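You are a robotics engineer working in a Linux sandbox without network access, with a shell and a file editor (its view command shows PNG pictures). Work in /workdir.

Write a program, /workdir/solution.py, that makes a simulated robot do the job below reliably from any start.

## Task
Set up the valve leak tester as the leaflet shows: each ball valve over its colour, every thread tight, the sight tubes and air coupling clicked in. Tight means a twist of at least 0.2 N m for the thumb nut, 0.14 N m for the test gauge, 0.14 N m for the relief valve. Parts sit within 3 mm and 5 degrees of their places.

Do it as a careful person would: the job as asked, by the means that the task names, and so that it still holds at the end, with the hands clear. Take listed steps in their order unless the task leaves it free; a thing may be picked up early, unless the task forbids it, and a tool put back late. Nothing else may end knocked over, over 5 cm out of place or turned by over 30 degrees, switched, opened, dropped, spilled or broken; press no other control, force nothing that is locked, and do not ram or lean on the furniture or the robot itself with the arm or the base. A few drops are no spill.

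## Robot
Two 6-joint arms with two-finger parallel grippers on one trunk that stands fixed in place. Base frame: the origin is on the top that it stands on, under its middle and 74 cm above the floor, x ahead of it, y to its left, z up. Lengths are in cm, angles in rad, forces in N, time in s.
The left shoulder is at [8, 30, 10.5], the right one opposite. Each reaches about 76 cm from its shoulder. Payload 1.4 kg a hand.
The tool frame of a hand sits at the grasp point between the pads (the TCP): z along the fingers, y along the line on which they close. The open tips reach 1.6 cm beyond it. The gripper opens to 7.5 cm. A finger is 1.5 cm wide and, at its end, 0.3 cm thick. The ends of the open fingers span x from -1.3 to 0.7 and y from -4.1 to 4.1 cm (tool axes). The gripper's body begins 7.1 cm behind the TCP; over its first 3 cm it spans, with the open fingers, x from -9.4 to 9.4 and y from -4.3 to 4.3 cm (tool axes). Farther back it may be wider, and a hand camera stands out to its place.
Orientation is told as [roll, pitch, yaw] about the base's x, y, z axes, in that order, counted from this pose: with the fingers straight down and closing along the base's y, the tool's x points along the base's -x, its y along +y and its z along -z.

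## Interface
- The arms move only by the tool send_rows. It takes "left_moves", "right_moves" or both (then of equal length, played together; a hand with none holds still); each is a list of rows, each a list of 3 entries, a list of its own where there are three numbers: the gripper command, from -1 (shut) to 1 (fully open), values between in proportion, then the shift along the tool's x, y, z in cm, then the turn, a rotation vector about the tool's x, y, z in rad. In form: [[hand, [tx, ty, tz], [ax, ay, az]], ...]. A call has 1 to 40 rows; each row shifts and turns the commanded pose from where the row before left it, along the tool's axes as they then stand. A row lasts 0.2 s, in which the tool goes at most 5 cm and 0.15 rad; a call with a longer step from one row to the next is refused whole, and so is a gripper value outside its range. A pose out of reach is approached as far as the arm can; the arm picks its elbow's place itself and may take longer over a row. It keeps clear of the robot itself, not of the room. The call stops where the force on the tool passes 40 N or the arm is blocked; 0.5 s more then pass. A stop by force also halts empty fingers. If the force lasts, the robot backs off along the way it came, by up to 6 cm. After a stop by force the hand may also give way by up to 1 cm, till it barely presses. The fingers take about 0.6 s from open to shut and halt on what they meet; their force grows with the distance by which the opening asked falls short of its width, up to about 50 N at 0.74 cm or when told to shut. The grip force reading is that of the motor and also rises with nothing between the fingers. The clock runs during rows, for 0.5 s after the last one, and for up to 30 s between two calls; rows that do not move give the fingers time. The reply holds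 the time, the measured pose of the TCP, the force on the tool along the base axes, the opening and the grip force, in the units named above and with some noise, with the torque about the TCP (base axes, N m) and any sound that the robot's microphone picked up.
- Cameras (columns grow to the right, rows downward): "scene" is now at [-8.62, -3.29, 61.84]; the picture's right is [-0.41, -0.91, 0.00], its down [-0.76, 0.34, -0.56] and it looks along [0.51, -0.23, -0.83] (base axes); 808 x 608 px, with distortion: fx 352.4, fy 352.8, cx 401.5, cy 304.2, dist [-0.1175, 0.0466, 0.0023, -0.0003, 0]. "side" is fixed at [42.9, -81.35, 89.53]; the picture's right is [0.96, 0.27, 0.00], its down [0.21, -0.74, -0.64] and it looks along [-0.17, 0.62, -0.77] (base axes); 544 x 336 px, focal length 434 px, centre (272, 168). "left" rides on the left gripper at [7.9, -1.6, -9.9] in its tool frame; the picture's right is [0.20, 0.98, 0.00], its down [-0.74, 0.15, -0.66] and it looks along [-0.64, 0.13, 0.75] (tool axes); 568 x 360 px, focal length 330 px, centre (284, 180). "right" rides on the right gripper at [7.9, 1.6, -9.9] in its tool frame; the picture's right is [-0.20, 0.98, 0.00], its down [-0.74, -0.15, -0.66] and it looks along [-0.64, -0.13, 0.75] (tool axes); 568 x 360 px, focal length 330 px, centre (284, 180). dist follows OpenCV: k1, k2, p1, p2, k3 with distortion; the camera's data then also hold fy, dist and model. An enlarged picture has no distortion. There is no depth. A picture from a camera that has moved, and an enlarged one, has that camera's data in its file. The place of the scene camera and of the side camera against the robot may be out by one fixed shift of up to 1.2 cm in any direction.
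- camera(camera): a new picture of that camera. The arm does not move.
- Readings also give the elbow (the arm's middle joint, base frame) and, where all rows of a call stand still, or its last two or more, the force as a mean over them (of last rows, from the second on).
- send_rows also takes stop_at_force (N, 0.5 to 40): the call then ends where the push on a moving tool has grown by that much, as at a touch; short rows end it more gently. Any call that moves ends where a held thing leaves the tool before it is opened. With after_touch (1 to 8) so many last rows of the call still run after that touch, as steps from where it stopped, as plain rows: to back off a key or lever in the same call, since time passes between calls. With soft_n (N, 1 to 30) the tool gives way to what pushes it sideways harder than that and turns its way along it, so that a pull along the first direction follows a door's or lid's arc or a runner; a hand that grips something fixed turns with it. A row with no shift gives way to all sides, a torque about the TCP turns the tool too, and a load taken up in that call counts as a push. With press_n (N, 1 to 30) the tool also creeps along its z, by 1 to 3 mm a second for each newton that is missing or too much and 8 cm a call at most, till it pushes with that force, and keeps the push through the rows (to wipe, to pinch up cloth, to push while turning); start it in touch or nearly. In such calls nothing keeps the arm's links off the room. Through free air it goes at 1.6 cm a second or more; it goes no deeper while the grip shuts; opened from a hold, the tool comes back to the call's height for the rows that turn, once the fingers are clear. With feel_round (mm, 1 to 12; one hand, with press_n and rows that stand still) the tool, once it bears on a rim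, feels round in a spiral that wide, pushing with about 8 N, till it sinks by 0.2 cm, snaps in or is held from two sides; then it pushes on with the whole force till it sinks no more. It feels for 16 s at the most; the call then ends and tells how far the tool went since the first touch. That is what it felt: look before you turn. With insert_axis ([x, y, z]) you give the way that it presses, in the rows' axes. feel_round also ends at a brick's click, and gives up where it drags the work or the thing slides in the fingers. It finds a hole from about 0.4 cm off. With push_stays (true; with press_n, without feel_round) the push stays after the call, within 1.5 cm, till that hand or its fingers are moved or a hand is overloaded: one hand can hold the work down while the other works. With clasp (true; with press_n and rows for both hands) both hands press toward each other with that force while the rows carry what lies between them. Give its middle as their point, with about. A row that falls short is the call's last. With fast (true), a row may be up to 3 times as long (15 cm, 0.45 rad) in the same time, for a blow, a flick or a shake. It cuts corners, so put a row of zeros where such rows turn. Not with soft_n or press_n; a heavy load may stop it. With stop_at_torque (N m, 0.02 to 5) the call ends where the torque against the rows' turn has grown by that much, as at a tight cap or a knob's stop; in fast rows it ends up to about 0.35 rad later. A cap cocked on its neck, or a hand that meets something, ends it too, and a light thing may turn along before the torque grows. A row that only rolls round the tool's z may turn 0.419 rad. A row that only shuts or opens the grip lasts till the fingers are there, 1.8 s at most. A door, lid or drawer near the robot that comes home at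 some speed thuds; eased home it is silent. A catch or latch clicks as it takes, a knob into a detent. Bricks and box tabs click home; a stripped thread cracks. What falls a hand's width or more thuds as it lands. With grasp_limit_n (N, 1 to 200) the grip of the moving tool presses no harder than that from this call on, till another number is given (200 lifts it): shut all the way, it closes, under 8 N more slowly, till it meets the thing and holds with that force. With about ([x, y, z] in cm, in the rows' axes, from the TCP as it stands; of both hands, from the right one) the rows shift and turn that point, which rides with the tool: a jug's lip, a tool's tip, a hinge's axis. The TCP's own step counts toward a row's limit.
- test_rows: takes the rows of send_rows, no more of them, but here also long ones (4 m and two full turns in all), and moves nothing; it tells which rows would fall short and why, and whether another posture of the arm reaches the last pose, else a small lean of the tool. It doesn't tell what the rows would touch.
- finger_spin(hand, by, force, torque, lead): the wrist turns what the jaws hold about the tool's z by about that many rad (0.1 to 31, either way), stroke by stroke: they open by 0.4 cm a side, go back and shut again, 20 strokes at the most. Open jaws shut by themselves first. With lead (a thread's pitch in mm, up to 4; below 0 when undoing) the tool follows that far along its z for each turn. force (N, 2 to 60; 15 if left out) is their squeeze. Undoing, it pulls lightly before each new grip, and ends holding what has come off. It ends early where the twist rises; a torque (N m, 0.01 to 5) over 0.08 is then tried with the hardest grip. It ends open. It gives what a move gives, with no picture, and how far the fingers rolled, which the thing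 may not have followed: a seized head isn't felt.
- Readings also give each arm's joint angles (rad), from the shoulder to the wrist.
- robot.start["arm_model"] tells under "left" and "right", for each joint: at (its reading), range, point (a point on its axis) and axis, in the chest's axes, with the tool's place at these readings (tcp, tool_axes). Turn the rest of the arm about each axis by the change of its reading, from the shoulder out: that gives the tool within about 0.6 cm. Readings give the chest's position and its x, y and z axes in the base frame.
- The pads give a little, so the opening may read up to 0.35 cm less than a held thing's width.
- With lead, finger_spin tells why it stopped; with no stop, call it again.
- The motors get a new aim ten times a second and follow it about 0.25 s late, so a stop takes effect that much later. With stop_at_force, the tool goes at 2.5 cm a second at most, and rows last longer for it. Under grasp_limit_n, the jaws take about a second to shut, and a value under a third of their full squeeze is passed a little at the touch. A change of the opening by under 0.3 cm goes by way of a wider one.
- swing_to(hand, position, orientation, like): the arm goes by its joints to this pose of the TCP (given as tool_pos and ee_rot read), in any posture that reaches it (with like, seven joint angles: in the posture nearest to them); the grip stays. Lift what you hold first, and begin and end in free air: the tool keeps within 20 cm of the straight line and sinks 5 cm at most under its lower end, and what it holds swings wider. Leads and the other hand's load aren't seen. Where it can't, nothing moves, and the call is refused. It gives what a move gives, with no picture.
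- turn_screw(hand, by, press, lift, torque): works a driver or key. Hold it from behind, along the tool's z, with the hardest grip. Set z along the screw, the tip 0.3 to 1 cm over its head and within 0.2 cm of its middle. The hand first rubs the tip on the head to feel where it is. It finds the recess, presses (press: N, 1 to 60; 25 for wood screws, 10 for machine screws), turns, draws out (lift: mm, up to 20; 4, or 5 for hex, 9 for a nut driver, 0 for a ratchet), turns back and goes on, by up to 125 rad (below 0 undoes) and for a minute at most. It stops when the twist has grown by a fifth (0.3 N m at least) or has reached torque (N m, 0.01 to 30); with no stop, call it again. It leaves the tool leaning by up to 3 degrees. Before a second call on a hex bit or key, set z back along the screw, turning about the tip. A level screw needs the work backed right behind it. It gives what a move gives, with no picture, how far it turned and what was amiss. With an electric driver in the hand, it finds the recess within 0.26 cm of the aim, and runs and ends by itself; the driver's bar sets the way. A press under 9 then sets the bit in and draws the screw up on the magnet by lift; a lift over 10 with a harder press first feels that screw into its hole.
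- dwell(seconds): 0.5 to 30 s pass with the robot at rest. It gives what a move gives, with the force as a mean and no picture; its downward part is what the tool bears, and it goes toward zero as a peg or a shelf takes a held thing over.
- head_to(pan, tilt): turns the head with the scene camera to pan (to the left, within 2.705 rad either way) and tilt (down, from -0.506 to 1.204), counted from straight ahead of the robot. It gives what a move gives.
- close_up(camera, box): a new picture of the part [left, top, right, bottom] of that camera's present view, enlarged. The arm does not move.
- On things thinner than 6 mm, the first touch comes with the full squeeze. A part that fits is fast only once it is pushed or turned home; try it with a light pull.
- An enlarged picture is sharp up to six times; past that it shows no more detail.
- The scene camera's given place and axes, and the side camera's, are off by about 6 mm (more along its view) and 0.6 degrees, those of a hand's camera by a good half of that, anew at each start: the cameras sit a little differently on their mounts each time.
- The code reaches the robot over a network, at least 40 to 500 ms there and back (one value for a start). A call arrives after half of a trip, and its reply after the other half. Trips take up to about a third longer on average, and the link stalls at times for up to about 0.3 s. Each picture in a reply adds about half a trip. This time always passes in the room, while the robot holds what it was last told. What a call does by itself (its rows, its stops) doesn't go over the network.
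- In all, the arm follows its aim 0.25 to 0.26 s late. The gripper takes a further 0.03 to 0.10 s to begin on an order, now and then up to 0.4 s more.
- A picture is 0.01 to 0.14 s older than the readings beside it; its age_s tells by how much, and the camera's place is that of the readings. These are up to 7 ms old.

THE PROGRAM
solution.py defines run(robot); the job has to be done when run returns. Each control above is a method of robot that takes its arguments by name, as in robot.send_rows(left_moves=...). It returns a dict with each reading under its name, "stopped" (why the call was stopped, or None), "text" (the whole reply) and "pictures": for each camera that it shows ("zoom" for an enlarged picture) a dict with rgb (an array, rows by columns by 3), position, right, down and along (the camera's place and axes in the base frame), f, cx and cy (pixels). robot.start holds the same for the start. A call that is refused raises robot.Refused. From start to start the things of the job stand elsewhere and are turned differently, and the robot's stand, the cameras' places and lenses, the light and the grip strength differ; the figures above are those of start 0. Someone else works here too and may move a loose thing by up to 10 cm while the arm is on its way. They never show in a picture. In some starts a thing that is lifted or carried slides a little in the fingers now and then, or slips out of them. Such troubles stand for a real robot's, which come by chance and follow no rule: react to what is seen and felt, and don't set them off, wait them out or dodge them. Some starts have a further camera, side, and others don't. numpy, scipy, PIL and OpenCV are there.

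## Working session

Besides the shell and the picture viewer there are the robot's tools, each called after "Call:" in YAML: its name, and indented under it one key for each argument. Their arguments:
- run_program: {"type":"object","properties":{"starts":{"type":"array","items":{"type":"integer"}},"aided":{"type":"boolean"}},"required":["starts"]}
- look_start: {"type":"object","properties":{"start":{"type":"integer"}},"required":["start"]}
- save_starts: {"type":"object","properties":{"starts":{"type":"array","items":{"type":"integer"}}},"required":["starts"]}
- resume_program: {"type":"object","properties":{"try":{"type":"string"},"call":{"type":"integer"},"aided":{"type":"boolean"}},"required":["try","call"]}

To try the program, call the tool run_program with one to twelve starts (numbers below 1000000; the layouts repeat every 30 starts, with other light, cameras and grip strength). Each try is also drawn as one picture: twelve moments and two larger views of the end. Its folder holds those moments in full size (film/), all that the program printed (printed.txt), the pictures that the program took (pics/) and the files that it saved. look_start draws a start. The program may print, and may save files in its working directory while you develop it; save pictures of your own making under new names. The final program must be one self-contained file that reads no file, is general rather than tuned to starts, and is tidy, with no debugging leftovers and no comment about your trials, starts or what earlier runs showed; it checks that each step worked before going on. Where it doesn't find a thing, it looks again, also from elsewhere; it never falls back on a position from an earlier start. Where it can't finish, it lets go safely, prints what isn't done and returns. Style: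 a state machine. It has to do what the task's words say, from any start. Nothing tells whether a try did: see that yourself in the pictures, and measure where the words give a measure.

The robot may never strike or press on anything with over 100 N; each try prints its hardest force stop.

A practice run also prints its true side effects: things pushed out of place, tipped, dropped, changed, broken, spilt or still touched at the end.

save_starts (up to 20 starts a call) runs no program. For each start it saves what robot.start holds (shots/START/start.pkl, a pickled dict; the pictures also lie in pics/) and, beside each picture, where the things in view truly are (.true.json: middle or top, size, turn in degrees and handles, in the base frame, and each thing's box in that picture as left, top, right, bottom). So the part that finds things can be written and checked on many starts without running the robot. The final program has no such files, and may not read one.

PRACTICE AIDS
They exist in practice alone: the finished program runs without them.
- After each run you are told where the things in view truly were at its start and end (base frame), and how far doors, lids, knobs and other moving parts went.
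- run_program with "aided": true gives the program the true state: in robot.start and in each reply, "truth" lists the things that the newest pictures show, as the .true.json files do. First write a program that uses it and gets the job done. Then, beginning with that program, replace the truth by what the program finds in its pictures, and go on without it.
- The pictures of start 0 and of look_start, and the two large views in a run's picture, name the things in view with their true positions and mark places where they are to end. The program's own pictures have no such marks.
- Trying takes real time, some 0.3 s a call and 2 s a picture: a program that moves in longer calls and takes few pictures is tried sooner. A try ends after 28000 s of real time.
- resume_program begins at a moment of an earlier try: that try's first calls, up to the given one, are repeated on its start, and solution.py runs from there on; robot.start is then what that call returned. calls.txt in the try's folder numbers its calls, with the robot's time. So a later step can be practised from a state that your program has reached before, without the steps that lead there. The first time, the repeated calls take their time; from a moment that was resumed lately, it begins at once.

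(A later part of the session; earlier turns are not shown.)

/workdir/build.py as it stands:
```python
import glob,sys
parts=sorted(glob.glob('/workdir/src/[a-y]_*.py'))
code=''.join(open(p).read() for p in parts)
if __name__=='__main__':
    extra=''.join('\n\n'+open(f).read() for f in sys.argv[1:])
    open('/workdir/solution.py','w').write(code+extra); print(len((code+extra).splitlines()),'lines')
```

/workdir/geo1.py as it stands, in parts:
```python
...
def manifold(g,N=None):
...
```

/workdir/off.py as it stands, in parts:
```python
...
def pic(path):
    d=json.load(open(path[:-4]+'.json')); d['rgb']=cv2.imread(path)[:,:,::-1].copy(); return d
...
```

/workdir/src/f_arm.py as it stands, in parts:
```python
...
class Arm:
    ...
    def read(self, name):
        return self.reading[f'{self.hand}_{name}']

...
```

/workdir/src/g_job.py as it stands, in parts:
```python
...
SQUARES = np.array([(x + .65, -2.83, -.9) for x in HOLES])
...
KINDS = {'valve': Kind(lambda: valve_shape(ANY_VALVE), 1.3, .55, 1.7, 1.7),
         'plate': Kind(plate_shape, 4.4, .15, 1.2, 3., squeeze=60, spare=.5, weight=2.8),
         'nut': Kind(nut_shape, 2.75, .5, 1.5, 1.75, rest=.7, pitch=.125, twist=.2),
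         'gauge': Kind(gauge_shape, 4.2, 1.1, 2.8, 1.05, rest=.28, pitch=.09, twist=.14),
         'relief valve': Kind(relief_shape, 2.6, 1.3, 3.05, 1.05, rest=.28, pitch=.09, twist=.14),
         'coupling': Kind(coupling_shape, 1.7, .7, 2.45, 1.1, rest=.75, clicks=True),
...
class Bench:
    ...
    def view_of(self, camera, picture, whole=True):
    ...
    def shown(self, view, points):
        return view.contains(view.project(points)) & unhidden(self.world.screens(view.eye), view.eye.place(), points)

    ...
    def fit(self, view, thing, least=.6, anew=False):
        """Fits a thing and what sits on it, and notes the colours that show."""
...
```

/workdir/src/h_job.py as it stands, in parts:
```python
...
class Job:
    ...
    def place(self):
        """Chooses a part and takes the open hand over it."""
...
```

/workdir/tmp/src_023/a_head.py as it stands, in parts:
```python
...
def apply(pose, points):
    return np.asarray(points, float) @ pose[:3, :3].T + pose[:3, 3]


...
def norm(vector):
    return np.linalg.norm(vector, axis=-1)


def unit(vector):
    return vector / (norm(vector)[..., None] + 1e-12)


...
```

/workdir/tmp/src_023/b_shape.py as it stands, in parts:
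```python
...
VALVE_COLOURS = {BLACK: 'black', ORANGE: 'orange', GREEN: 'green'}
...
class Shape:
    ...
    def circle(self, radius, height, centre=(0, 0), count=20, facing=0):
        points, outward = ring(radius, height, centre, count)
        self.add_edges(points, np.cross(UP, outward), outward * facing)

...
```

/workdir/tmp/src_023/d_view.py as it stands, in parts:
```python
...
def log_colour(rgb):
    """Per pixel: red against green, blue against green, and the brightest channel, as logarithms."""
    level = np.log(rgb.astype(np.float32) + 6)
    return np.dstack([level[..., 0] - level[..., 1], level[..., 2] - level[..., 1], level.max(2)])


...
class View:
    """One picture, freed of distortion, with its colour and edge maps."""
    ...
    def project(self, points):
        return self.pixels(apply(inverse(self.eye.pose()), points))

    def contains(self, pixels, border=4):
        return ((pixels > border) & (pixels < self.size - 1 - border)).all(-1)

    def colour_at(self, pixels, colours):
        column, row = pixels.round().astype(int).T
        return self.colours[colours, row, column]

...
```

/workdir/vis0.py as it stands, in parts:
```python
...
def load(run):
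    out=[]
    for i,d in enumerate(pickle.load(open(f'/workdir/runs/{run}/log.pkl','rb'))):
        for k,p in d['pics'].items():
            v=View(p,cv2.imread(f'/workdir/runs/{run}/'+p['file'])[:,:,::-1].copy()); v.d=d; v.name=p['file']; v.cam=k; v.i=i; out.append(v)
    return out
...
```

```bash
cd /workdir && cat seg.sh ins.py off.py mock.py mont.py t9.py; grep -v "miss \[" runs/024_start19/log.txt | cut -c1-220 | head -90
```

```text
#!/bin/bash
# seg.sh run start fromcall tocall
awk -v f=$3 -v t=$4 '{n=substr($1,2)+0; if ($1 ~ /^\[/) on=(n>=f && n<=t); if (on) print}' /workdir/runs/$1_start$2/log.txt | grep -v "   miss" | cut -c1-${5:-200} | sed -e "s/np.float64//g; s/send_rows//; s/ t [0-9.]* F/ F/; s/grasp_limit_n/lim/; s/  */ /g; s/\[ /[/g; s/^\[\([0-9]*\) [0-9]*\]/\1/"
import re,sys,numpy as np,glob
R={}
for f in sorted(glob.glob(f'/workdir/runs/{sys.argv[1]}_start*/log.txt')):
    cur=None
    for l in open(f):
        if 'STATE' in l:
            st=l.split()[3]; lab=' '.join(l.split()[4:]).rstrip(' 123456')
            if cur is not None: cur.append('>'+st[:3])
            cur=None
            if st=='insert': cur=[f.split('start')[1].split('/')[0]+'@'+l.split()[0][1:]]; R.setdefault(lab,[]).append(cur)
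        m=re.search(r'OFF \S+ \[(.*?)\]',l)
        if cur is not None and m:
            v=np.array(m[1].split(),float); cur.append(f'{v[2]:.2f}({np.hypot(*v[:2])*100:.0f})')
for k,v in R.items():
    print(k,len(v))
    n=np.median([len(c) for c in v])
    for c in v:
        if len(c)>n or k in sys.argv[2:]: print('   ',*c)
# offline helpers: import build code + dev, load checkpoints and pictures
import build, json, cv2, numpy as np, pickle, os, sys, glob
os.chdir('/workdir/tmp')
exec(build.code); exec(open('/workdir/dev.py').read())
def pic(path):
    d=json.load(open(path[:-4]+'.json')); d['rgb']=cv2.imread(path)[:,:,::-1].copy(); return d
def load_fail(path):
    u=pickle.Unpickler(open(path,'rb')); u.persistent_load=lambda k: None if k=='robot' else KINDS[k[6:]] if k[:4]=='kind' else globals()[k[6:]]
    job,picture,eye,mat,things=u.load(); return job,View(picture,mat,eye),things
def sd_rel(job,node,eye):
    o=[]
    for d in np.eye(3):
        s=np.zeros((1,len(job.world.step))); p=node.place()[None]; node.add_slopes(s,p,d[None]); eye.add_slopes(s,p,-d[None]); o.append(np.sqrt(s@job.world.covariance@s.T)[0,0])
    return np.array(o)
import build, sys, time, pickle, os, json
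exec(build.code); import truth
np.set_printoptions(suppress=True,linewidth=220,precision=2)
class Refused(Exception): pass
class Mock:
    Refused=Refused
    def __init__(s,n): s.start=truth.start(n); s.start.setdefault('text',''); s.job=None; s.calls=0; s.rows=0; s.pics=0; s.lim=0; s.worst={}; s.tag=''
    def bind(s,job):
        s.job=job; a=job.arm; s.k=a.kinematics; s.q=a.joints.copy(); s.cmd=s.k.forward(s.q); s.open=7.5
    def reply(s):
        a=s.job.arm; h=a.hand; q=s.q.copy(); k=s.k
        q=np.array(a.joints) if s.follow else q
        s.q=q.copy(); r=q.copy(); r[0]*=-k.side; r[4]=k.side*(r[4]-PI/2)+PI/2; r[5]*=k.side
        s.calls+=1
        return {'stopped':None,'text':'heard: snap','clock':0,f'{h}_joint angles':[r[0],r[1],0,r[2],r[3],r[4],r[5]],f'{h}_opening':s.open,f'{h}_moment':[0,0,1. if s.lim==200 and s.open>0 and a.width==0 else 0]}
    follow=True
    def send_rows(s,grasp_limit_n=None,**m):
        rows=list(m.values())[0]; s.rows+=len(rows); assert len(rows)<=40
        s.lim=grasp_limit_n or s.lim
        for g,t,r in rows: assert norm(np.array(t))<=5 and norm(np.array(r))<=.15
        w=(rows[-1][0]+1)/2*7.5; s.open=w if w>0 else s.job.part.kind.width-.05
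        return s.reply()
    def swing_to(s,**k): return s.reply()
    def dwell(s,**k): return s.reply()
def place_truth(b,n):
    T=truth.things(n); get=lambda name:[t for t in T if t['name']==name]
    p=truth.start(n)['pictures']['scene']; v=b.view_of('scene',p)
    pl=get('clamp plate'); m=search(v,b.manifold,(30,0),55,.4,72)[0][1]
    if pl and (np.array(pl[0]['centre'])-m[:3,3])@m[:3,1]<0: m=m@frame(axes=rot_z(PI))
    b.manifold.put(None,m,FIXED)
    b.plate.put(None,frame([*pl[0]['centre'][:2],1.2],rot_z(np.radians(pl[0]['yaw']))) if pl else shifted(m@frame([0,16,0]),-1.6*UP),FIXED)
    for tray,name,dflt in zip(b.trays,('ball valve','sight tube','test gauge'),((-24,-6),(25,-2),(29,15))):
        c=get(name); z=tray.local[2,3]
        if len(c)==6:
            P=np.array([t['centre'][:2] for t in c]); mid=P.mean(0); d=np.linalg.svd(P-mid)[2][0]; tray.put(None,frame([*mid,z],rot_z(np.arctan2(d[1],d[0]))),FIXED)
        elif name=='test gauge' and c: tray.put(None,frame([*c[0]['centre'][:2],z],rot_z(np.radians(c[0]['yaw']))),FIXED)
        else:
            f=search(v,tray,m[:3,3],45,.4,72)[0]; tray.put(None,f[1] if f[0]>.6 else frame([*apply(m,[*dflt,0])[:2],z],m[:3,:3]),FIXED)
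    c=[t['centre'][:2] for t in get('thumb nut')]+[apply(m,[-22,14,0])[:2],apply(m,[-26,5,0])[:2]]
    for nut,x in zip(b.nuts,c): nut.put(None,frame([*x,0]),FIXED)
    b.note_cover(v); b.raise_walls()
    b.strip=np.eye(3)[[1,0,2,2,1,0]]
    for valve,c in zip(b.trays[0].family()[1:],(0,1,2,2,1,0)): valve.colour=np.eye(3)[c]*3
World.fit=lambda *a,**k:.9; World.rate=lambda *a:(.9,1,100); Bench.fit=lambda *a,**k:.9
def look(b,c=None): b.robot.pics+=1
Bench.look=look
_step=Arm.step_to
def step(a,j):
    _step(a,j); R=a.robot; job=R.job; pose=a.kinematics.forward(j); b=job.bench
    if R.key!=(len(job.steps),R.tag): R.key=(len(job.steps),R.tag); R.pts=b.obstacles(skip=[job.part] if job.seat else [])
    o=max(a.width,R.open); pts=R.pts[norm(R.pts[:,:2]-pose[:2,3])<16]; g={'self':a.robot_gap(pose,o)}
    if len(pts): g['finger']=a.finger_gap(pose,o,pts); g['body']=a.body_gap(pose,o,np.c_[pts,np.zeros(len(pts))])
    w=b.walls[norm(b.walls[:,:2]-pose[:2,3])<16]
    if len(w): g['wall']=a.body_gap(pose,o,np.c_[w,np.zeros(len(w))])
    for k,v in g.items():
        if v<R.worst.get(k,(99,))[0]: R.worst[k]=(round(float(v),1),job.seat and job.seat.label,R.tag)
Arm.step_to=step
_bg=Planner.best_grip
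def bg(p,part,seat):
    g,st=_bg(p,part,seat); t=np.arcsin(g[0,2]*np.sign(-g[0,0]))
    if abs(t)>.01 or abs(g[0,3]+1.28*np.sin(t)*np.sign(-g[0,0]))>.3: p.arm.robot.info.append(f'{part.name[:5]}:{t:.2f}'+(f'/{g[0,3]:.1f}' if part.name=='plate' else ''))
    return g,st
Planner.best_grip=bg
_st=Planner.stroke
def st(p,part):
    r=_st(p,part)
    if r[0]-r[1]<3.5: p.arm.robot.info.append(f'{part.name[:3]}[{r[0]:.1f},{r[1]:.1f}]')
    return r
Planner.stroke=st
for name in 'place pick_up carry insert click let_go run_down tighten recover park'.split():
    def w(f,name):
        def g(s): s.robot.tag=name; return f(s)
        g.__name__=name; return g
    setattr(Job,name,w(getattr(Job,name),name))
def survey(s): s.robot.tag='survey'; s.calibrate(); return s.next_step
Job.survey=survey
def click(s): s.bring_to(0); return s.let_go
Job.click=click
if __name__=='__main__':
  for n in map(int,sys.argv[1:]):
    t0=time.time(); R=Mock(n); R.info=[]; R.key=None; job=Job(R); R.bind(job); place_truth(job.bench,n); k=job.arm.kinematics; m=job.bench.manifold.pose()
    print(n,job.arm.hand,'r',[round(float(k.distance(apply(m,[*p,0])))) for p in [(-13.8,0),(0,0),(13.8,0),*PORTS.values()]],'trays',[round(float(k.distance(t.place()))) for t in job.bench.trays+job.bench.nuts+[job.bench.plate]],flush=True)
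    job.run(); print('   ',R.calls,'calls',R.rows,'rows',R.pics,'pics',f'{time.time()-t0:.0f}s',R.worst,' '.join(dict.fromkeys(R.info)),flush=True)
import cv2, numpy as np, sys
def mont(files, out, cols=3, w=None, labels=None):
    ims=[cv2.imread(f) if isinstance(f,str) else f for f in files]
    if w: ims=[cv2.resize(i,(w,int(i.shape[0]*w/i.shape[1])),interpolation=cv2.INTER_AREA if w<i.shape[1] else cv2.INTER_CUBIC) for i in ims]
    H=max(i.shape[0] for i in ims); W=max(i.shape[1] for i in ims)
    rows=(len(ims)+cols-1)//cols
    o=np.zeros((rows*H,cols*W,3),np.uint8)
    for k,i in enumerate(ims):
        i=i.copy()
        if i.ndim==2: i=cv2.cvtColor(i,cv2.COLOR_GRAY2BGR)
        l=labels[k] if labels else (files[k][-22:] if isinstance(files[k],str) else str(k))
        cv2.putText(i,str(l),(3,14),0,0.45,(0,255,255),1)
        o[k//cols*H:k//cols*H+i.shape[0],k%cols*W:k%cols*W+i.shape[1]]=i
    cv2.imwrite(out,o)
if __name__=='__main__':
    mont(sys.argv[4:],sys.argv[1],int(sys.argv[2]),int(sys.argv[3]))
exec(open('off.py').read())
for n in ('061','075','083','085'):
    job,v,things=load_fail(f'/workdir/runs/023_start3/fail_{n}_nut.pkl'); t=things[0]
    print(n,t.place(),'sd',sd_rel(job,t,v.eye),'tool',job.arm.pose()[:3,3]); 
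    if n=='061': print(job.arm.tool.errors, job.bench.manifold.pose(), job.arm.camera.local-job.arm.given_mount)
    t.loosen((.5,.5,1,0,0,0)); q=job.world.fit(v,things,.3); print('  ',q,t.place(),sd_rel(job,t,v.eye))
[0 0] search 0 manifold [(0.83, [16.8, 34.8]), (0.81, [23.4, 34.8]), (0.75, [16.8, 31.8]), (0.74, [22.8, 32.4])] 0.1s
[0 0] STATE survey 
[1 0] search 1 manifold [(0.84, [16.5, 34.5]), (0.84, [22.9, 34.9]), (0.75, [16.9, 31.7]), (0.75, [24.9, 32.5])] 0.2s
[1 0] search 1 plate [(0.66, [53.3, 7.7]), (0.66, [50.5, 7.7]), (0.64, [57.7, 8.1]), (0.63, [-17.9, 65.3])] 0.1s
[2 0] fit 2 plate 1 0.000 rate [  0.09   0.82 292.  ] moved [0. 0. 0.] 0.7s
[3 0] fit 3 plate 1 0.000 rate [  0.09   0.78 292.  ] moved [0. 0. 0.] 0.6s
[4 0] fit 4 plate 1 0.000 rate [  0.12   0.95 292.  ] moved [0. 0. 0.] 0.6s
[5 0] fit 5 plate 1 0.000 rate [  0.09   1.   292.  ] moved [0. 0. 0.] 0.6s
[5 0] search 1 valve tray [(0.75, [8.1, 51.7]), (0.54, [-0.3, -0.7]), (0.5, [-2.7, -2.7]), (0.48, [9.3, 32.5])] 0.7s
[6 0] fit 6 valve tray 7 0.880 rate [  0.88   1.   443.  ] moved [ 0.26  0.84 -0.83] 1.3s
[6 0] search 1 tube tray [(0.7, [15.3, 6.1]), (0.51, [12.9, 5.7]), (0.44, [13.7, 8.1]), (0.42, [14.9, 3.7])] 0.9s
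[7 0] fit 7 tube tray 7 0.900 rate [  0.9    0.95 638.  ] moved [ 0.09 -0.06 -0.11] 1.4s
[7 0] search 1 fitting tray [(0.88, [28.9, 10.5])] 0.2s
[8 0] fit 8 fitting tray 4 0.830 rate [  0.83   0.97 280.  ] moved [ 0.03 -0.15 -0.04] 1.1s
[8 0] search 1 nut [(0.99, [29.0, 61.3]), (0.86, [33.5, 15.1]), (0.79, [35.6, 56.5]), (0.47, [30.2, 63.4])] 0.0s
[9 0] fit 9 nut 1 0.920 rate [ 0.92  1.   58.  ] moved [ 0.4   0.6  -0.01] 0.1s
[9 0] search 1 nut [(0.99, [29.0, 61.3]), (0.86, [33.5, 15.1]), (0.79, [35.6, 56.5]), (0.47, [30.2, 63.4])] 0.0s
[10 0]   swing_to   t 13.700 F [0.1, -0.4, 0.8] M [0.03, -0.01, 0.05] o 7.500 0.100
[11 14]   send_rows 16  t 17.600 F [1.1, 2.4, 1.6] M [0.08, 0.03, -0.04] o 7.500 0.100
[12 18] search 10 manifold [(0.81, [16.9, 34.9]), (0.8, [16.9, 32.1]), (0.79, [23.3, 35.3]), (0.78, [23.3, 32.5])] 0.2s
[13 18] fit 11 manifold 1 0.840 rate [  0.23   0.81 296.  ] moved [0. 0. 0.] 0.6s
[13 18] fit 11 manifold 1 0.000 rate [  0.08   0.51 239.  ] moved [0. 0. 0.] 0.5s
[13 18] fit 11 manifold 1 0.840 rate [  0.83   1.   251.  ] moved [-0.03  2.76 -0.07] 0.5s
[13 18] search 10 plate [(0.78, [35.7, 38.1]), (0.75, [35.7, 34.5]), (0.69, [35.7, 30.1]), (0.66, [53.7, 7.7])] 0.1s
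[14 18] fit 12 plate 1 0.880 rate [  0.88   1.   259.  ] moved [ 0.02 -0.31 -0.  ] 0.4s
[14 18] search 10 nut [(0.85, [33.5, 15.1]), (0.41, [31.1, 15.4])] 0.0s
[15 18]   send_rows 12  t 24.800 F [1.5, 1.9, 0.4] M [-0.03, 0.03, -0.02] o 7.500 0.100
[16 25] fit 13 manifold 1 0.870 rate [  0.87   0.98 286.  ] moved [-0.66 -0.84 -0.28] 0.5s
[17 25]   send_rows 15  t 29.700 F [0.1, -1.9, -1.6] M [-0.03, 0.03, -0.05] o 4.500 0.100
[18 30] fit 14 manifold 1 0.870 rate [  0.87   1.   229.  ] moved [-0.39  0.89 -0.09] 0.1s
[19 30]   send_rows 31  t 37.400 F [2.4, 0.3, 0.3] M [-0.01, -0.01, 0.04] o 2.000 0.100
[20 37] fit 15 manifold 1 0.850 rate [  0.85   1.   198.  ] moved [ 0.13 -0.49 -0.07] 0.1s
[21 37] search 16 nut [] 0.0s
[22 37] search 17 nut [(0.85, [31.1, 14.5]), (0.61, [32.6, 55.6]), (0.46, [14.0, -18.2]), (0.42, [28.7, 14.8])] 0.0s
[23 37]   send_rows 27  t 45.000 F [0.1, -2.5, -1.9] M [0.03, 0.03, -0.02] o 2.000 0.200
[24 45] search 18 nut [(1.0, [26.0, 61.6]), (0.41, [28.1, 62.8])] 0.0s
[25 45] search 19 nut [(0.85, [31.1, 14.5]), (0.45, [14.0, -18.2]), (0.42, [28.7, 14.8])] 0.0s
[26 45]   send_rows 20  t 50.800 F [0.0, 0.1, -0.3] M [0.01, 0.01, 0.02] o 2.000 0.000
[27 51] search 20 nut [(0.78, [30.2, 13.3]), (0.43, [32.6, 13.6])] 0.0s
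[28 51] search 21 nut [(0.85, [31.1, 14.5]), (0.44, [14.0, -18.2]), (0.42, [28.7, 14.8])] 0.0s
[29 51]   swing_to   t 52.600 F [-0.5, 0.6, -0.2] M [0.0, -0.02, 0.03] o 2.000 0.000
[30 53]   send_rows 12  t 55.800 F [1.0, -1.5, 0.8] M [-0.01, 0.02, 0.01] o 2.000 0.100
[31 56] search 22 nut [(1.0, [26.6, 61.0]), (0.82, [32.9, 55.9]), (0.49, [26.3, 58.6])] 0.0s
[31 56] fit 22 nut 1 0.910 rate [ 0.91  1.   58.  ] moved [ 0.56  0.58 -0.33] 0.1s
[32 56]   send_rows 12  t 60.000 F [0.1, 1.4, 1.0] M [-0.06, 0.01, 0.04] o 7.500 0.100
[33 60] fit 23 manifold 1 0.780 rate [  0.78   1.   100.  ] moved [-0.68  0.37 -0.15] 0.0s
[34 60]   send_rows 27  t 67.100 F [0.8, 2.4, 0.5] M [0.01, 0.03, -0.05] o 7.500 0.100
[35 67] fit 24 manifold 1 0.000 rate [ 0.22  1.   24.  ] moved [0. 0. 0.] 0.0s
[35 67] search 24 manifold [(0.59, [-21.9, 34.1]), (0.59, [-23.5, 40.1]), (0.58, [-16.3, 35.3]), (0.58, [-24.7, 33.7])] 0.2s
[36 67]   send_rows 34  t 75.500 F [-1.4, -1.4, -0.8] M [-0.03, -0.08, 0.04] o 7.500 0.200
[37 76] fit 25 manifold 1 0.820 rate [  0.82   1.   295.  ] moved [-0.03  0.05 -0.1 ] 0.4s
[38 76]   send_rows 3  t 77.900 F [1.6, 2.5, 2.8] M [0.0, 0.0, -0.01] o 7.500 0.100
[39 78] fit 26 manifold 1 0.840 rate [  0.84   1.   282.  ] moved [-0.08 -0.01 -0.01] 0.1s
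[40 78]   send_rows 3  t 80.000 F [-0.7, -0.5, -1.2] M [-0.02, 0.03, 0.02] o 7.500 0.000
[41 80] fit 27 manifold 1 0.840 rate [  0.84   1.   290.  ] moved [ 0.02  0.   -0.01] 0.0s
[41 80] SETBACK Setback('the colours on the manifold cannot be read') ['survey:1610', 'read_colours:1512']
[41 80] STATE recover 
[41 80] 
[41 80] checkpoint recover
[41 80] TRUTH [('ball valve', [4.8, 52.3, 2.3], 166.0, 0), ('ball valve', [10.4, 55.6, 2.3], 166.0, 0), ('ball valve', [8.1, 46.7, 2.3], 166.0, 0), ('ball valve', [5.9, 56.8, 2.3], 166.0, 0), ('ball valve', [9.2, 51.2, 2
[42 80]   dwell  {'seconds': 0.5} t 81.600 F [-1.0, -0.8, -1.0] M [-0.01, 0.04, 0.04] o 7.500 0.000
[42 82] STATE survey 
[43 82] search 28 manifold [(0.77, [13.7, 29.7]), (0.76, [20.1, 30.9]), (0.76, [14.1, 33.7]), (0.74, [20.5, 33.3])] 0.1s
[43 82] search 28 plate [(0.69, [32.9, 33.7]), (0.69, [33.3, 29.3]), (0.67, [50.9, 7.3]), (0.66, [33.3, 36.9])] 0.1s
[44 82] fit 29 plate 1 0.000 rate [  0.13   0.69 254.  ] moved [0. 0. 0.] 0.4s
[45 82] fit 30 plate 1 0.000 rate [  0.09   0.83 292.  ] moved [0. 0. 0.] 0.5s
[45 82] search 28 valve tray [(0.74, [5.3, 51.7]), (0.57, [8.1, 53.3]), (0.55, [-2.7, -1.5]), (0.5, [4.1, 30.5])] 0.8s
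[46 82] fit 31 valve tray 7 0.880 rate [  0.88   1.   443.  ] moved [-0.05  0.09  0.03] 1.3s
[46 82] search 28 tube tray [(0.67, [12.5, 5.3]), (0.49, [10.1, 4.9]), (0.43, [10.9, 7.3]), (0.41, [12.1, 2.9])] 0.5s
[47 82] fit 32 tube tray 7 0.900 rate [  0.9    0.93 638.  ] moved [ 0.29 -0.13  0.03] 1.1s
[47 82] search 28 fitting tray [(0.88, [26.1, 9.7])] 0.2s
[48 82] fit 33 fitting tray 4 0.830 rate [  0.83   0.98 280.  ] moved [ 0.2  -0.02 -0.01] 0.9s
[48 82] search 28 nut [(0.84, [30.8, 14.5]), (0.41, [28.4, 14.8])] 0.0s
[48 82] search 28 nut [(0.84, [30.8, 14.5]), (0.41, [28.4, 14.8])] 0.0s
[49 82]   swing_to   t 91.000 F [-1.4, 0.2, -1.1] M [-0.03, 0.02, 0.02] o 7.500 0.100
[50 91]   send_rows 18  t 95.300 F [0.6, -2.5, -1.0] M [-0.01, 0.0, -0.01] o 7.500 0.100
[51 95] search 34 manifold [(0.82, [14.1, 33.7]), (0.79, [20.1, 31.7]), (0.78, [14.1, 30.9]), (0.78, [20.5, 34.5])] 0.2s
[51 95] search 34 plate [(0.79, [32.5, 37.3]), (0.75, [32.5, 33.7]), (0.68, [32.9, 29.7]), (0.67, [50.9, 7.3])] 0.1s
[52 95] fit 35 plate 1 0.880 rate [  0.88   1.   255.  ] moved [ 0.32 -0.18 -0.01] 0.4s
[52 95] search 34 nut [(0.84, [30.8, 14.5]), (0.42, [32.9, 55.6]), (0.41, [28.7, 13.3]), (0.4, [14.3, -18.8])] 0.0s
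[52 95] search 34 nut [(0.84, [30.8, 14.5]), (0.42, [32.9, 55.6]), (0.41, [28.7, 13.3]), (0.4, [14.3, -18.8])] 0.0s
[53 95]   send_rows 20  t 101.700 F [0.0, -0.4, 0.3] M [-0.03, 0.0, 0.04] o 7.500 0.000
[54 102] search 36 manifold [(0.84, [14.1, 34.5]), (0.82, [20.5, 34.5]), (0.79, [14.1, 30.1]), (0.78, [20.1, 29.7])] 0.2s
[54 102] search 36 nut [(0.8, [30.5, 14.5]), (0.43, [24.5, 61.3])] 0.0s
[54 102] search 36 nut [(0.8, [30.5, 14.5]), (0.43, [24.5, 61.3])] 0.0s
[55 102]   send_rows 12  t 105.500 F [2.8, 0.0, 1.8] M [0.05, 0.01, 0.0] o 7.500 0.000
[56 106] search 37 manifold [(0.83, [14.1, 34.1]), (0.81, [20.5, 34.5]), (0.79, [20.1, 31.3]), (0.78, [13.7, 29.7])] 0.2s
[56 106] search 37 nut [(0.84, [30.8, 14.5]), (0.41, [28.4, 14.8])] 0.0s
[56 106] search 37 nut [(0.84, [30.8, 14.5]), (0.41, [28.4, 14.8])] 0.0s
[57 106]   send_rows 17  t 110.300 F [-0.1, 3.1, 0.7] M [0.02, 0.01, 0.02] o 7.500 0.000
```

```bash
cd /workdir && ls runs/024_start19 | head -80; python3 mont.py tmp/m.png 3 640 runs/024_start19/v0{20,21,22,23,24,25,26,27,28}.jpg
```

```text
calls.txt
ck_133_recover.pkl
ck_181_recover.pkl
ck_231_recover.pkl
ck_277_recover.pkl
ck_322_recover.pkl
ck_372_give_up.pkl
ck_41_recover.pkl
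ck_87_recover.pkl
fail_002_plate.pkl
fail_003_plate.pkl
fail_004_plate.pkl
fail_005_plate.pkl
fail_029_plate.pkl
fail_030_plate.pkl
fail_056_plate.pkl
fail_057_plate.pkl
fail_058_plate.pkl
fail_063_manif.pkl
fail_085_manif.pkl
fail_086_manif.pkl
fail_087_manif.pkl
fail_088_plate.pkl
fail_089_plate.pkl
fail_090_plate.pkl
fail_116_manif.pkl
fail_117_manif.pkl
fail_118_manif.pkl
fail_119_plate.pkl
fail_120_plate.pkl
fail_121_plate.pkl
fail_122_plate.pkl
fail_126_manif.pkl
fail_144_manif.pkl
film
film.png
lag.txt
log.txt
pics
printed.txt
solution.py
v002.jpg
v003.jpg
v004.jpg
v005.jpg
v006.jpg
v007.jpg
v008.jpg
v009.jpg
v011.jpg
v012.jpg
v013.jpg
v014.jpg
v015.jpg
v016.jpg
v018.jpg
v020.jpg
v022.jpg
v023.jpg
v024.jpg
v025.jpg
v026.jpg
v027.jpg
v029.jpg
v030.jpg
v031.jpg
v032.jpg
v033.jpg
v035.jpg
v039.jpg
v040.jpg
v041.jpg
v042.jpg
v043.jpg
v045.jpg
v047.jpg
v049.jpg
v050.jpg
v051.jpg
v052.jpg[ WARN:0@0.017] global loadsave.cpp:275 findDecoder imread_('runs/024_start19/v021.jpg'): can't open/read file: check file path/integrity
[ WARN:0@0.060] global loadsave.cpp:275 findDecoder imread_('runs/024_start19/v028.jpg'): can't open/read file: check file path/integrity
Traceback (most recent call last):
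  File "/workdir/mont.py", line 16, in <module>
    mont(sys.argv[4:],sys.argv[1],int(sys.argv[2]),int(sys.argv[3]))
    ~~~~^^^^^^^^^^^^^^^^^^^^^^^^^^^^^^^^^^^^^^^^^^^^^^^^^^^^^^^^^^^^
  File "/workdir/mont.py", line 4, in mont
    if w: ims=[cv2.resize(i,(w,int(i.shape[0]*w/i.shape[1])),interpolation=cv2.INTER_AREA if w<i.shape[1] else cv2.INTER_CUBIC) for i in ims]
                                   ^^^^^^^
AttributeError: 'NoneType' object has no attribute 'shape'
```

View /workdir/tmp/m.png

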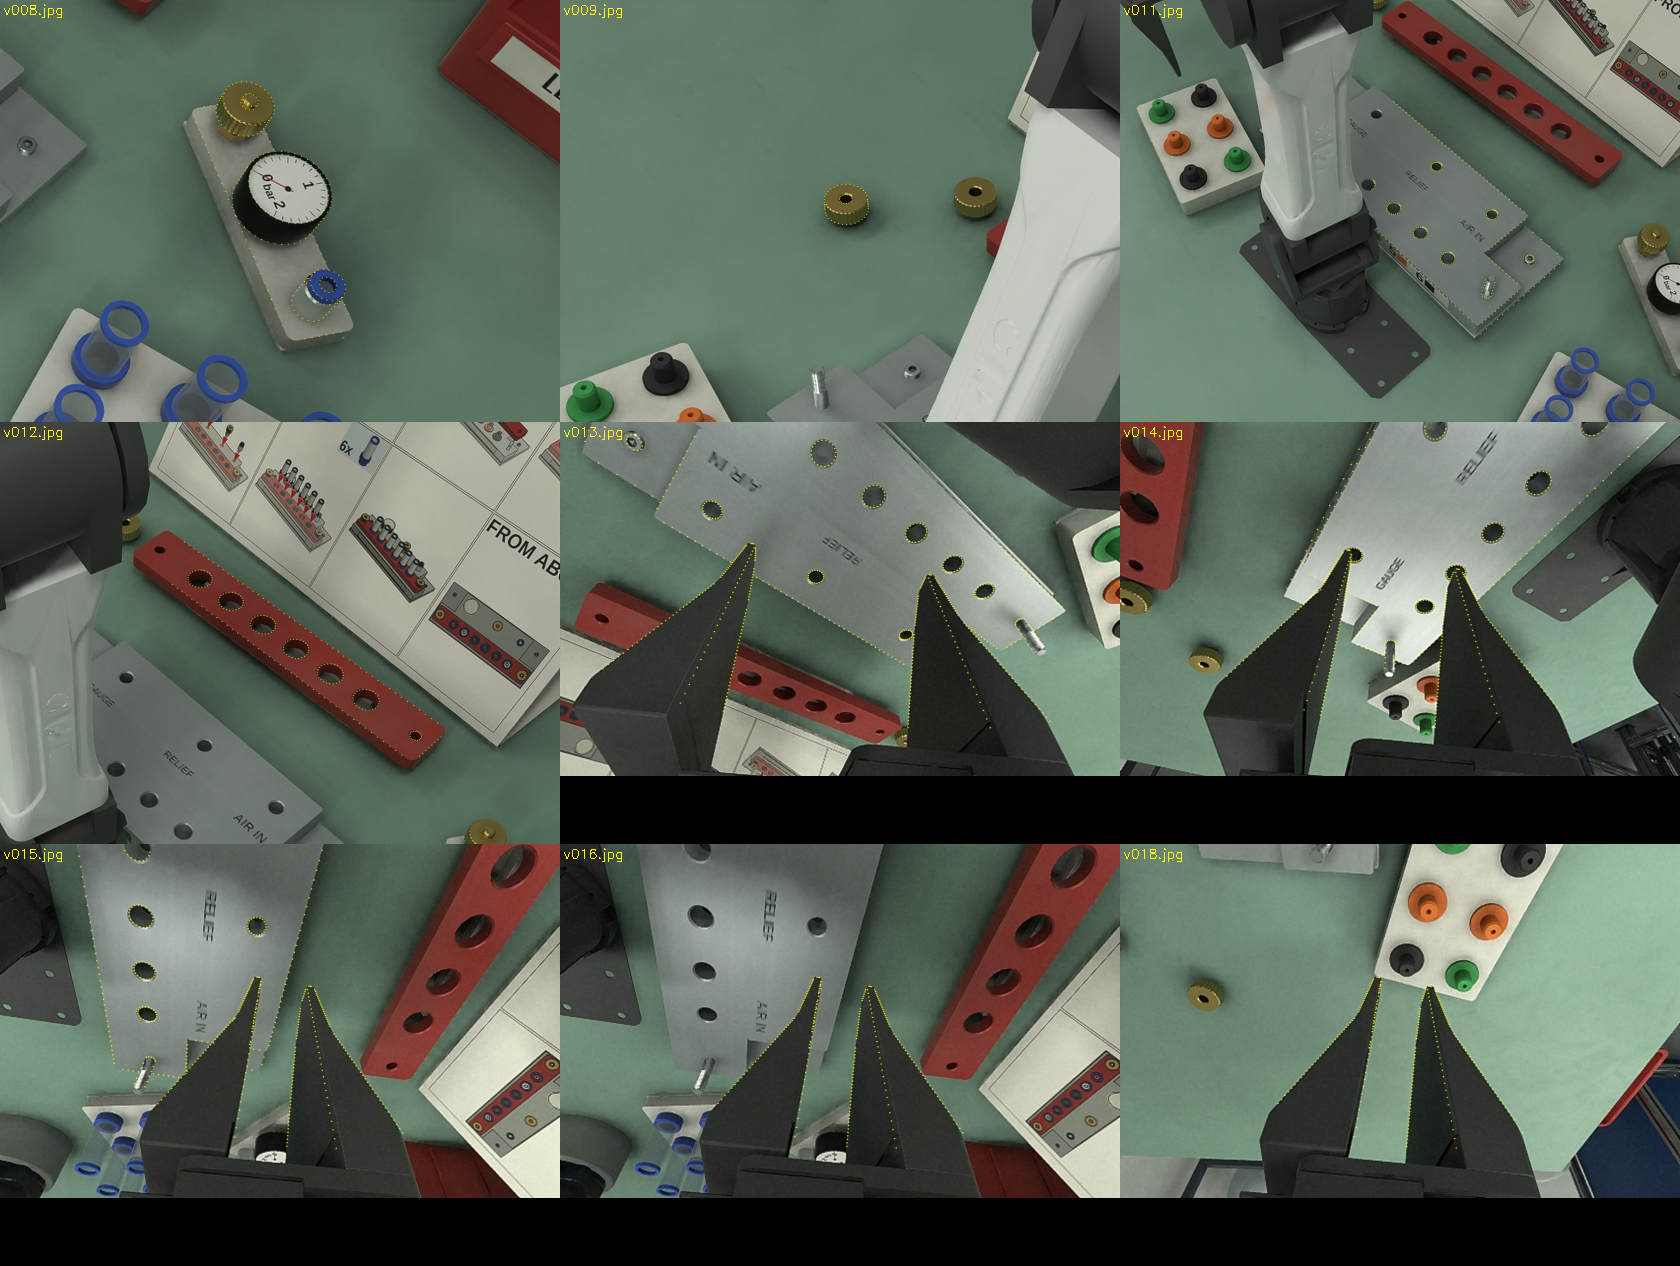

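```bash
cd /workdir && python3 mont.py tmp/m.png 3 568 runs/024_start19/v0{23,24,25,26,27}.jpg; cat runs/024_start19/printed.txt | tail -30; ./seg.sh 024 19 31 41 200 >/dev/null; grep "miss \[" runs/024_start19/log.txt | sed -n 9,16p | cut -c1-200
```

```text
Setback: the colours on the manifold cannot be read.
Setback: the colours on the manifold cannot be read.
Not done: survey 
Not done: place ball valve 1
Not done: place ball valve 2
Not done: place ball valve 3
Not done: place ball valve 4
Not done: place ball valve 5
Not done: place ball valve 6
Not done: place clamp plate
Not done: place thumb nut 1
Not done: run down thumb nut 1
Not done: place thumb nut 2
Not done: run down thumb nut 2
Not done: tighten thumb nut 2
Not done: tighten thumb nut 1
Not done: place gauge
Not done: run down gauge
Not done: tighten gauge
Not done: place relief valve
Not done: run down relief valve
Not done: tighten relief valve
Not done: place air coupling
Not done: place sight tube 1
Not done: place sight tube 2
Not done: place sight tube 3
Not done: place sight tube 4
Not done: place sight tube 5
Not done: place sight tube 6
Not done: park 
[34 67]    miss [-0.22  0.04  0.03] deg [ 0.1  0.5 -0.2] lag [ 4 -7  8  8  1 11] at [ 2.1 46.6 14.5]
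[36 76]    miss [0.24 0.12 0.05] deg [ 0.1 -0.4 -0.5] lag [-4  7 -8 -7 -1 -3] at [10.2 51.8 14.6]
[38 78]    miss [-0.06 -0.06  0.01] deg [ 0.   0.2 -0.1] lag [-5 -6  6  1  4  8] at [10.3 51.5 14.5]
[40 80]    miss [0.15 0.14 0.1 ] deg [ 0.2 -0.1 -0.5] lag [-1  6 -6 -7 -6 -3] at [10.5 51.7 14.6]
[50 95]    miss [-0.   -0.01  0.03] deg [ 0.  -0.1 -0. ] lag [  5  11 -10   5  -2   9] at [ 9.3 51.7 15. ]
[53 102]    miss [ 0.27 -0.12 -0.14] deg [ 0.1 -0.1  1.2] lag [-9  0  9 -2  3 -9] at [24.6 17.8 14.9]
[55 106]    miss [-0.25 -0.09 -0.01] deg [-0.2  0.3 -0.9] lag [ 7 -5  2  3 -6  7] at [25.9 38.8 15. ]
[57 110]    miss [-0.36  0.62 -0.06] deg [0.1 0.3 0.5] lag [  5 -13  10  -2   2   0] at [-3.9 50.5 14.9]
```

View /workdir/tmp/m.png

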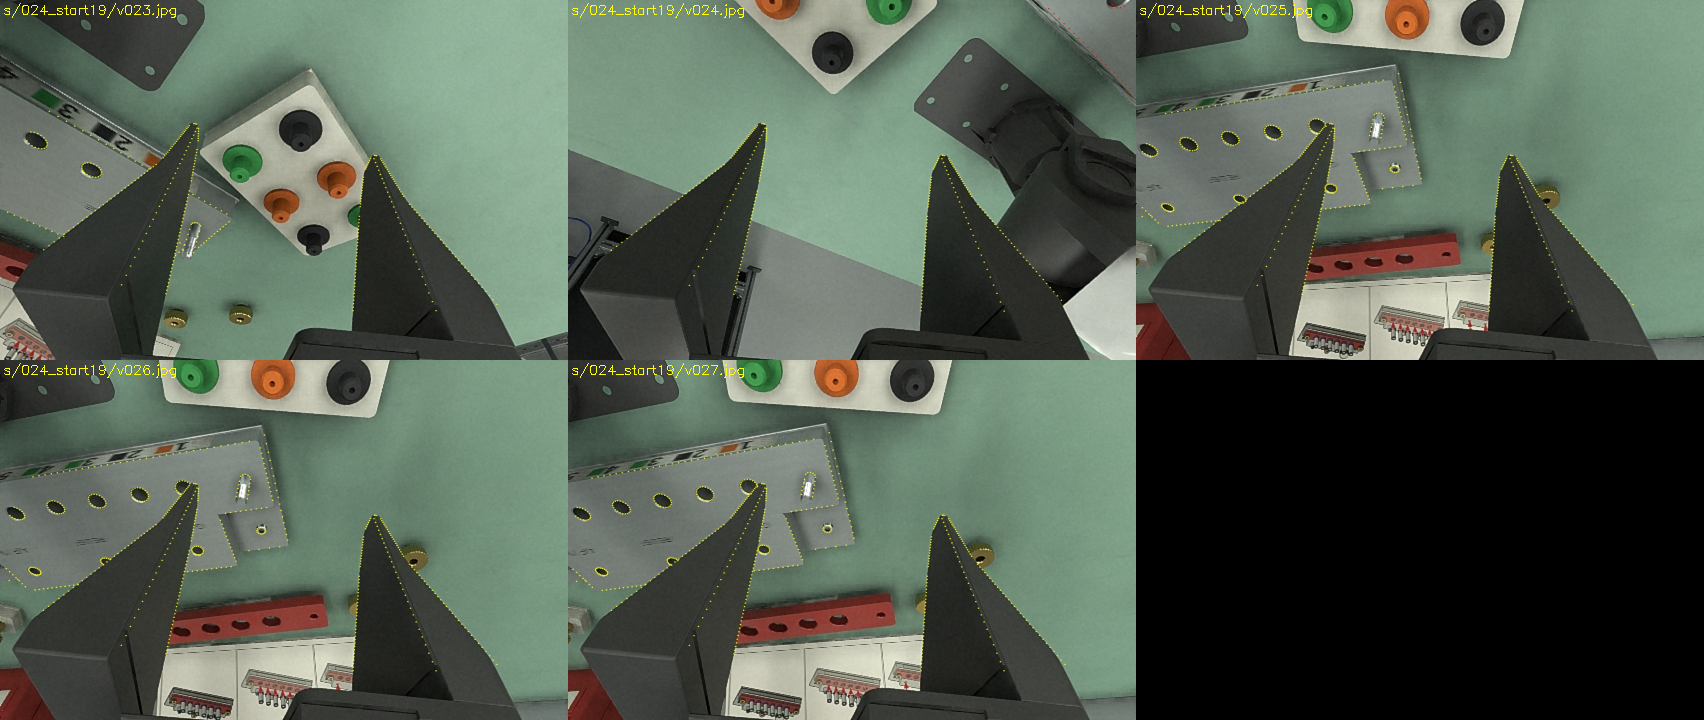

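```bash
cd /workdir && cat > t10.py <<'EOF'
exec(open('off.py').read())
def load_ck(path):
    u=pickle.Unpickler(open(path,'rb')); u.persistent_load=lambda k: None if k=='robot' else KINDS[k[6:]] if k[:4]=='kind' else globals()[k[6:]]
    return u.load()[0]
job=load_ck('/workdir/runs/024_start19/ck_41_recover.pkl')
print(job.bench.strip, job.bench.mats)
fs=sorted(glob.glob('/workdir/runs/024_start19/pics/*_left.png')); print(fs[:14])
b=job.bench
f=[x for x in fs if int(os.path.basename(x)[:3])<=41][-1]; print(f)
v=View(pic(f),b.mats['left'],job.arm.camera)
pose,eye=b.manifold.pose(),v.eye.place()
im=cv2.resize(v.rgb[:,:,::-1],None,fx=3,fy=3,interpolation=cv2.INTER_CUBIC)
for sq in SQUARES:
    points = apply(pose, sq + np.mgrid[-1:2, 0:1, -1:2].reshape(3, -1).T * .25)
    fine=unit(points[4] - eye) @ pose[:3, 1] * v.focal / norm(points[4] - eye)
    px=v.project(points); ok=v.contains(px).all()
    print(fine,b.shown(v,points), ok and [v.colour_at(px,c).mean() for c in VALVE_COLOURS])
    for p in px: cv2.circle(im,tuple(((p+.5)*3-.5).round().astype(int)),1,(0,255,255),-1)
cv2.imwrite('/workdir/tmp/m.png',im[100:450,:900])
EOF
python3 t10.py
```

```text
[[0.007 3.648 0.   ]
 [1.    0.    0.   ]
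 [0.    0.    0.   ]
 [0.    0.    0.   ]
 [0.    1.    0.   ]
 [1.    0.    0.   ]] {'scene': array([-0.221, -0.147,  4.828], dtype=float32), 'left': array([-0.211, -0.156,  4.82 ], dtype=float32)}
['/workdir/runs/024_start19/pics/000_left.png', '/workdir/runs/024_start19/pics/020_left.png', '/workdir/runs/024_start19/pics/022_left.png', '/workdir/runs/024_start19/pics/026_left.png', '/workdir/runs/024_start19/pics/027_left.png', '/workdir/runs/024_start19/pics/031_left.png', '/workdir/runs/024_start19/pics/035_left.png', '/workdir/runs/024_start19/pics/039_left.png', '/workdir/runs/024_start19/pics/042_left.png', '/workdir/runs/024_start19/pics/045_left.png', '/workdir/runs/024_start19/pics/048_left.png', '/workdir/runs/024_start19/pics/050_left.png', '/workdir/runs/024_start19/pics/052_left.png', '/workdir/runs/024_start19/pics/078_left.png']
/workdir/runs/024_start19/pics/039_left.png
4.265044251365598 [ True  True  True  True  True  True  True  True  True] [np.float32(0.0), np.float32(0.0), np.float32(0.0)]
3.775289617969699 [ True  True  True  True  True  True  True  True  True] [np.float32(0.0), np.float32(0.0), np.float32(0.0)]
3.289755972888137 [ True  True  True  True  True  True  True  True  True] [np.float32(0.0), np.float32(0.0), np.float32(0.0)]
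2.8429696245850784 [ True  True  True  True  True  True  True False False] [np.float32(0.0), np.float32(0.0), np.float32(0.0)]
2.449820162583499 [False False False False False False False False False] False
2.1127401765716995 [False False False False False False False False False] False
```

```bash
cd /workdir && cat > t10.py <<'EOF'
exec(open('off.py').read())
job=load_ck('/workdir/runs/024_start19/ck_41_recover.pkl')
b=job.bench
ims=[]
for n in ('042','048','052'):
    p=pic(f'/workdir/runs/024_start19/pics/{n}_left.png'); v=b.view_of('left',p)
    print(n,b.world.fit(v,[b.manifold]))
    pose,eye=b.manifold.pose(),v.eye.place()
    im=cv2.resize(v.rgb[:,:,::-1],None,fx=3,fy=3,interpolation=cv2.INTER_CUBIC)
    L=log_colour(cv2.GaussianBlur(v.rgb,(0,0),.8))-v.mat-[.2,.08,0]
    for sq in SQUARES:
        points = apply(pose, sq + np.mgrid[-1:2, 0:1, -1:2].reshape(3, -1).T * .25)
        fine=unit(points[4] - eye) @ pose[:3, 1] * v.focal / norm(points[4] - eye)
        px=v.project(points); ok=v.contains(px).all()
        print(round(fine,1),b.shown(v,points).sum(), ok and np.array([v.colour_at(px,c).mean() for c in VALVE_COLOURS]), ok and L[px[:,1].round().astype(int),px[:,0].round().astype(int)].mean(0))
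        for q in px: cv2.circle(im,tuple(((q+.5)*3-.5).round().astype(int)),1,(0,255,255),-1)
    ims.append(im[130:530,:900])
cv2.imwrite('/workdir/tmp/m.png',np.vstack(ims))
EOF
cat >> off.py <<'EOF'
def load_ck(path):
    u=pickle.Unpickler(open(path,'rb')); u.persistent_load=lambda k: None if k=='robot' else KINDS[k[6:]] if k[:4]=='kind' else globals()[k[6:]]
    return u.load()[0]
EOF
python3 t10.py
```

```text
042 0.8026948067934547
9.0 9 [0.02  0.814 0.   ] [ 0.518 -0.616 -0.126]
9.1 9 [1. 0. 0.] [-0.09   0.019 -1.352]
8.7 7 [0. 0. 1.] [-0.9   -0.604 -0.631]
8.1 0 False False
7.4 0 False False
6.5 0 False False
048 0.832888724220524
4.5 9 [0. 1. 0.] [ 0.542 -0.563  0.104]
4.0 9 [0.923 0.    0.   ] [-0.065  0.002 -1.043]
3.5 9 [0. 0. 1.] [-0.72  -0.502 -0.485]
3.0 7 [0. 0. 1.] [-0.653 -0.481 -0.634]
2.6 0 False False
2.2 0 False False
052 0.8418040895536852
4.3 9 [0.    0.838 0.   ] [ 0.495 -0.516  0.101]
3.8 9 [0.856 0.    0.   ] [-0.074 -0.02  -0.988]
3.3 9 [0.    0.    0.969] [-0.646 -0.47  -0.449]
2.9 7 [0.    0.    0.992] [-0.641 -0.471 -0.641]
2.5 0 False False
2.1 0 False False
```

View /workdir/tmp/m.png

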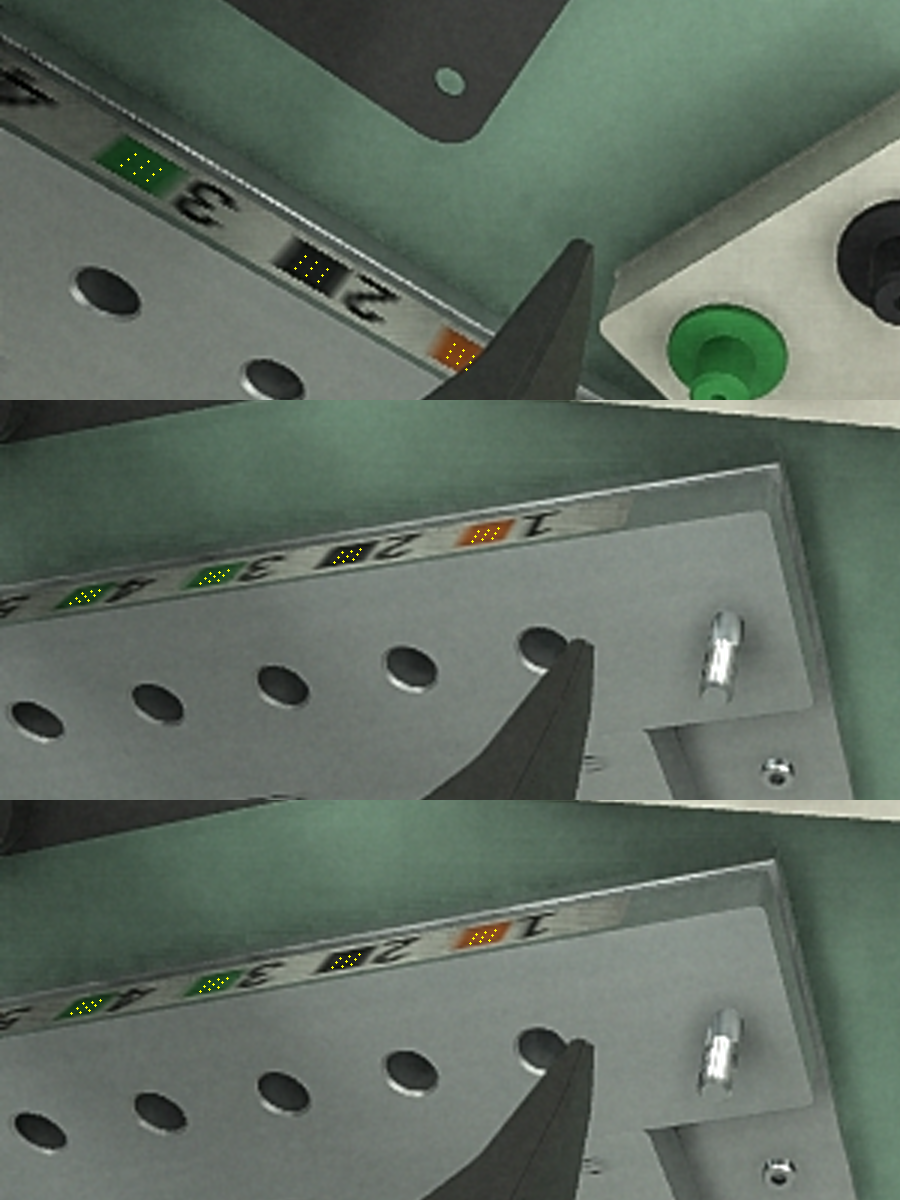

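```bash
cd /workdir && grep -n "STATE\|SETBACK" runs/024_start6/log.txt | awk '/air coupling/{f=1} f' | cut -c1-170 | head -50
```

```text
1186:[563 1126] STATE place air coupling
1191:[565 1131] STATE pick_up air coupling
1208:[573 1142] SETBACK Setback('the coupling is not seen in the fingers') ['pick_up:1654', 'look_at_held:1533']
1209:[573 1142] STATE recover air coupling
1221:[577 1146] SETBACK Setback('the coupling is not seen in the fingers') ['recover:1773', 'look_at_held:1533']
1222:[577 1146] STATE recover air coupling
1234:[581 1150] SETBACK Setback('the coupling is not seen in the fingers') ['recover:1773', 'look_at_held:1533']
1235:[581 1150] STATE recover air coupling
1247:[585 1154] STATE carry air coupling
1255:[588 1161] STATE align air coupling
1269:[593 1168] STATE insert air coupling
1273:[594 1169] STATE click air coupling
1285:[598 1175] SETBACK Setback('the arm was stopped on its way') ['click:1696', '_bring:1891', 'bring_to:1558', 'go:1032']
1286:[598 1175] STATE recover air coupling
1298:[602 1179] STATE carry air coupling
1305:[604 1182] STATE align air coupling
1317:[608 1188] STATE insert air coupling
1321:[609 1189] STATE click air coupling
1336:[614 1198] SETBACK Setback('the arm was stopped on its way') ['click:1696', '_bring:1891', 'bring_to:1558', 'go:1032']
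1337:[614 1198] STATE recover air coupling
1349:[618 1201] SETBACK Setback('the coupling is not seen in the fingers') ['recover:1773', 'look_at_held:1533']
1350:[618 1201] STATE recover air coupling
1362:[622 1205] SETBACK Setback('the coupling is not seen in the fingers') ['recover:1773', 'look_at_held:1533']
1363:[622 1205] STATE recover air coupling
1375:[626 1209] STATE carry air coupling
1382:[628 1214] STATE align air coupling
1390:[630 1216] SETBACK Setback('the coupling is not seen in the fingers') ['align:1671', 'look_at_held:1533']
1391:[630 1216] STATE give_up air coupling
```

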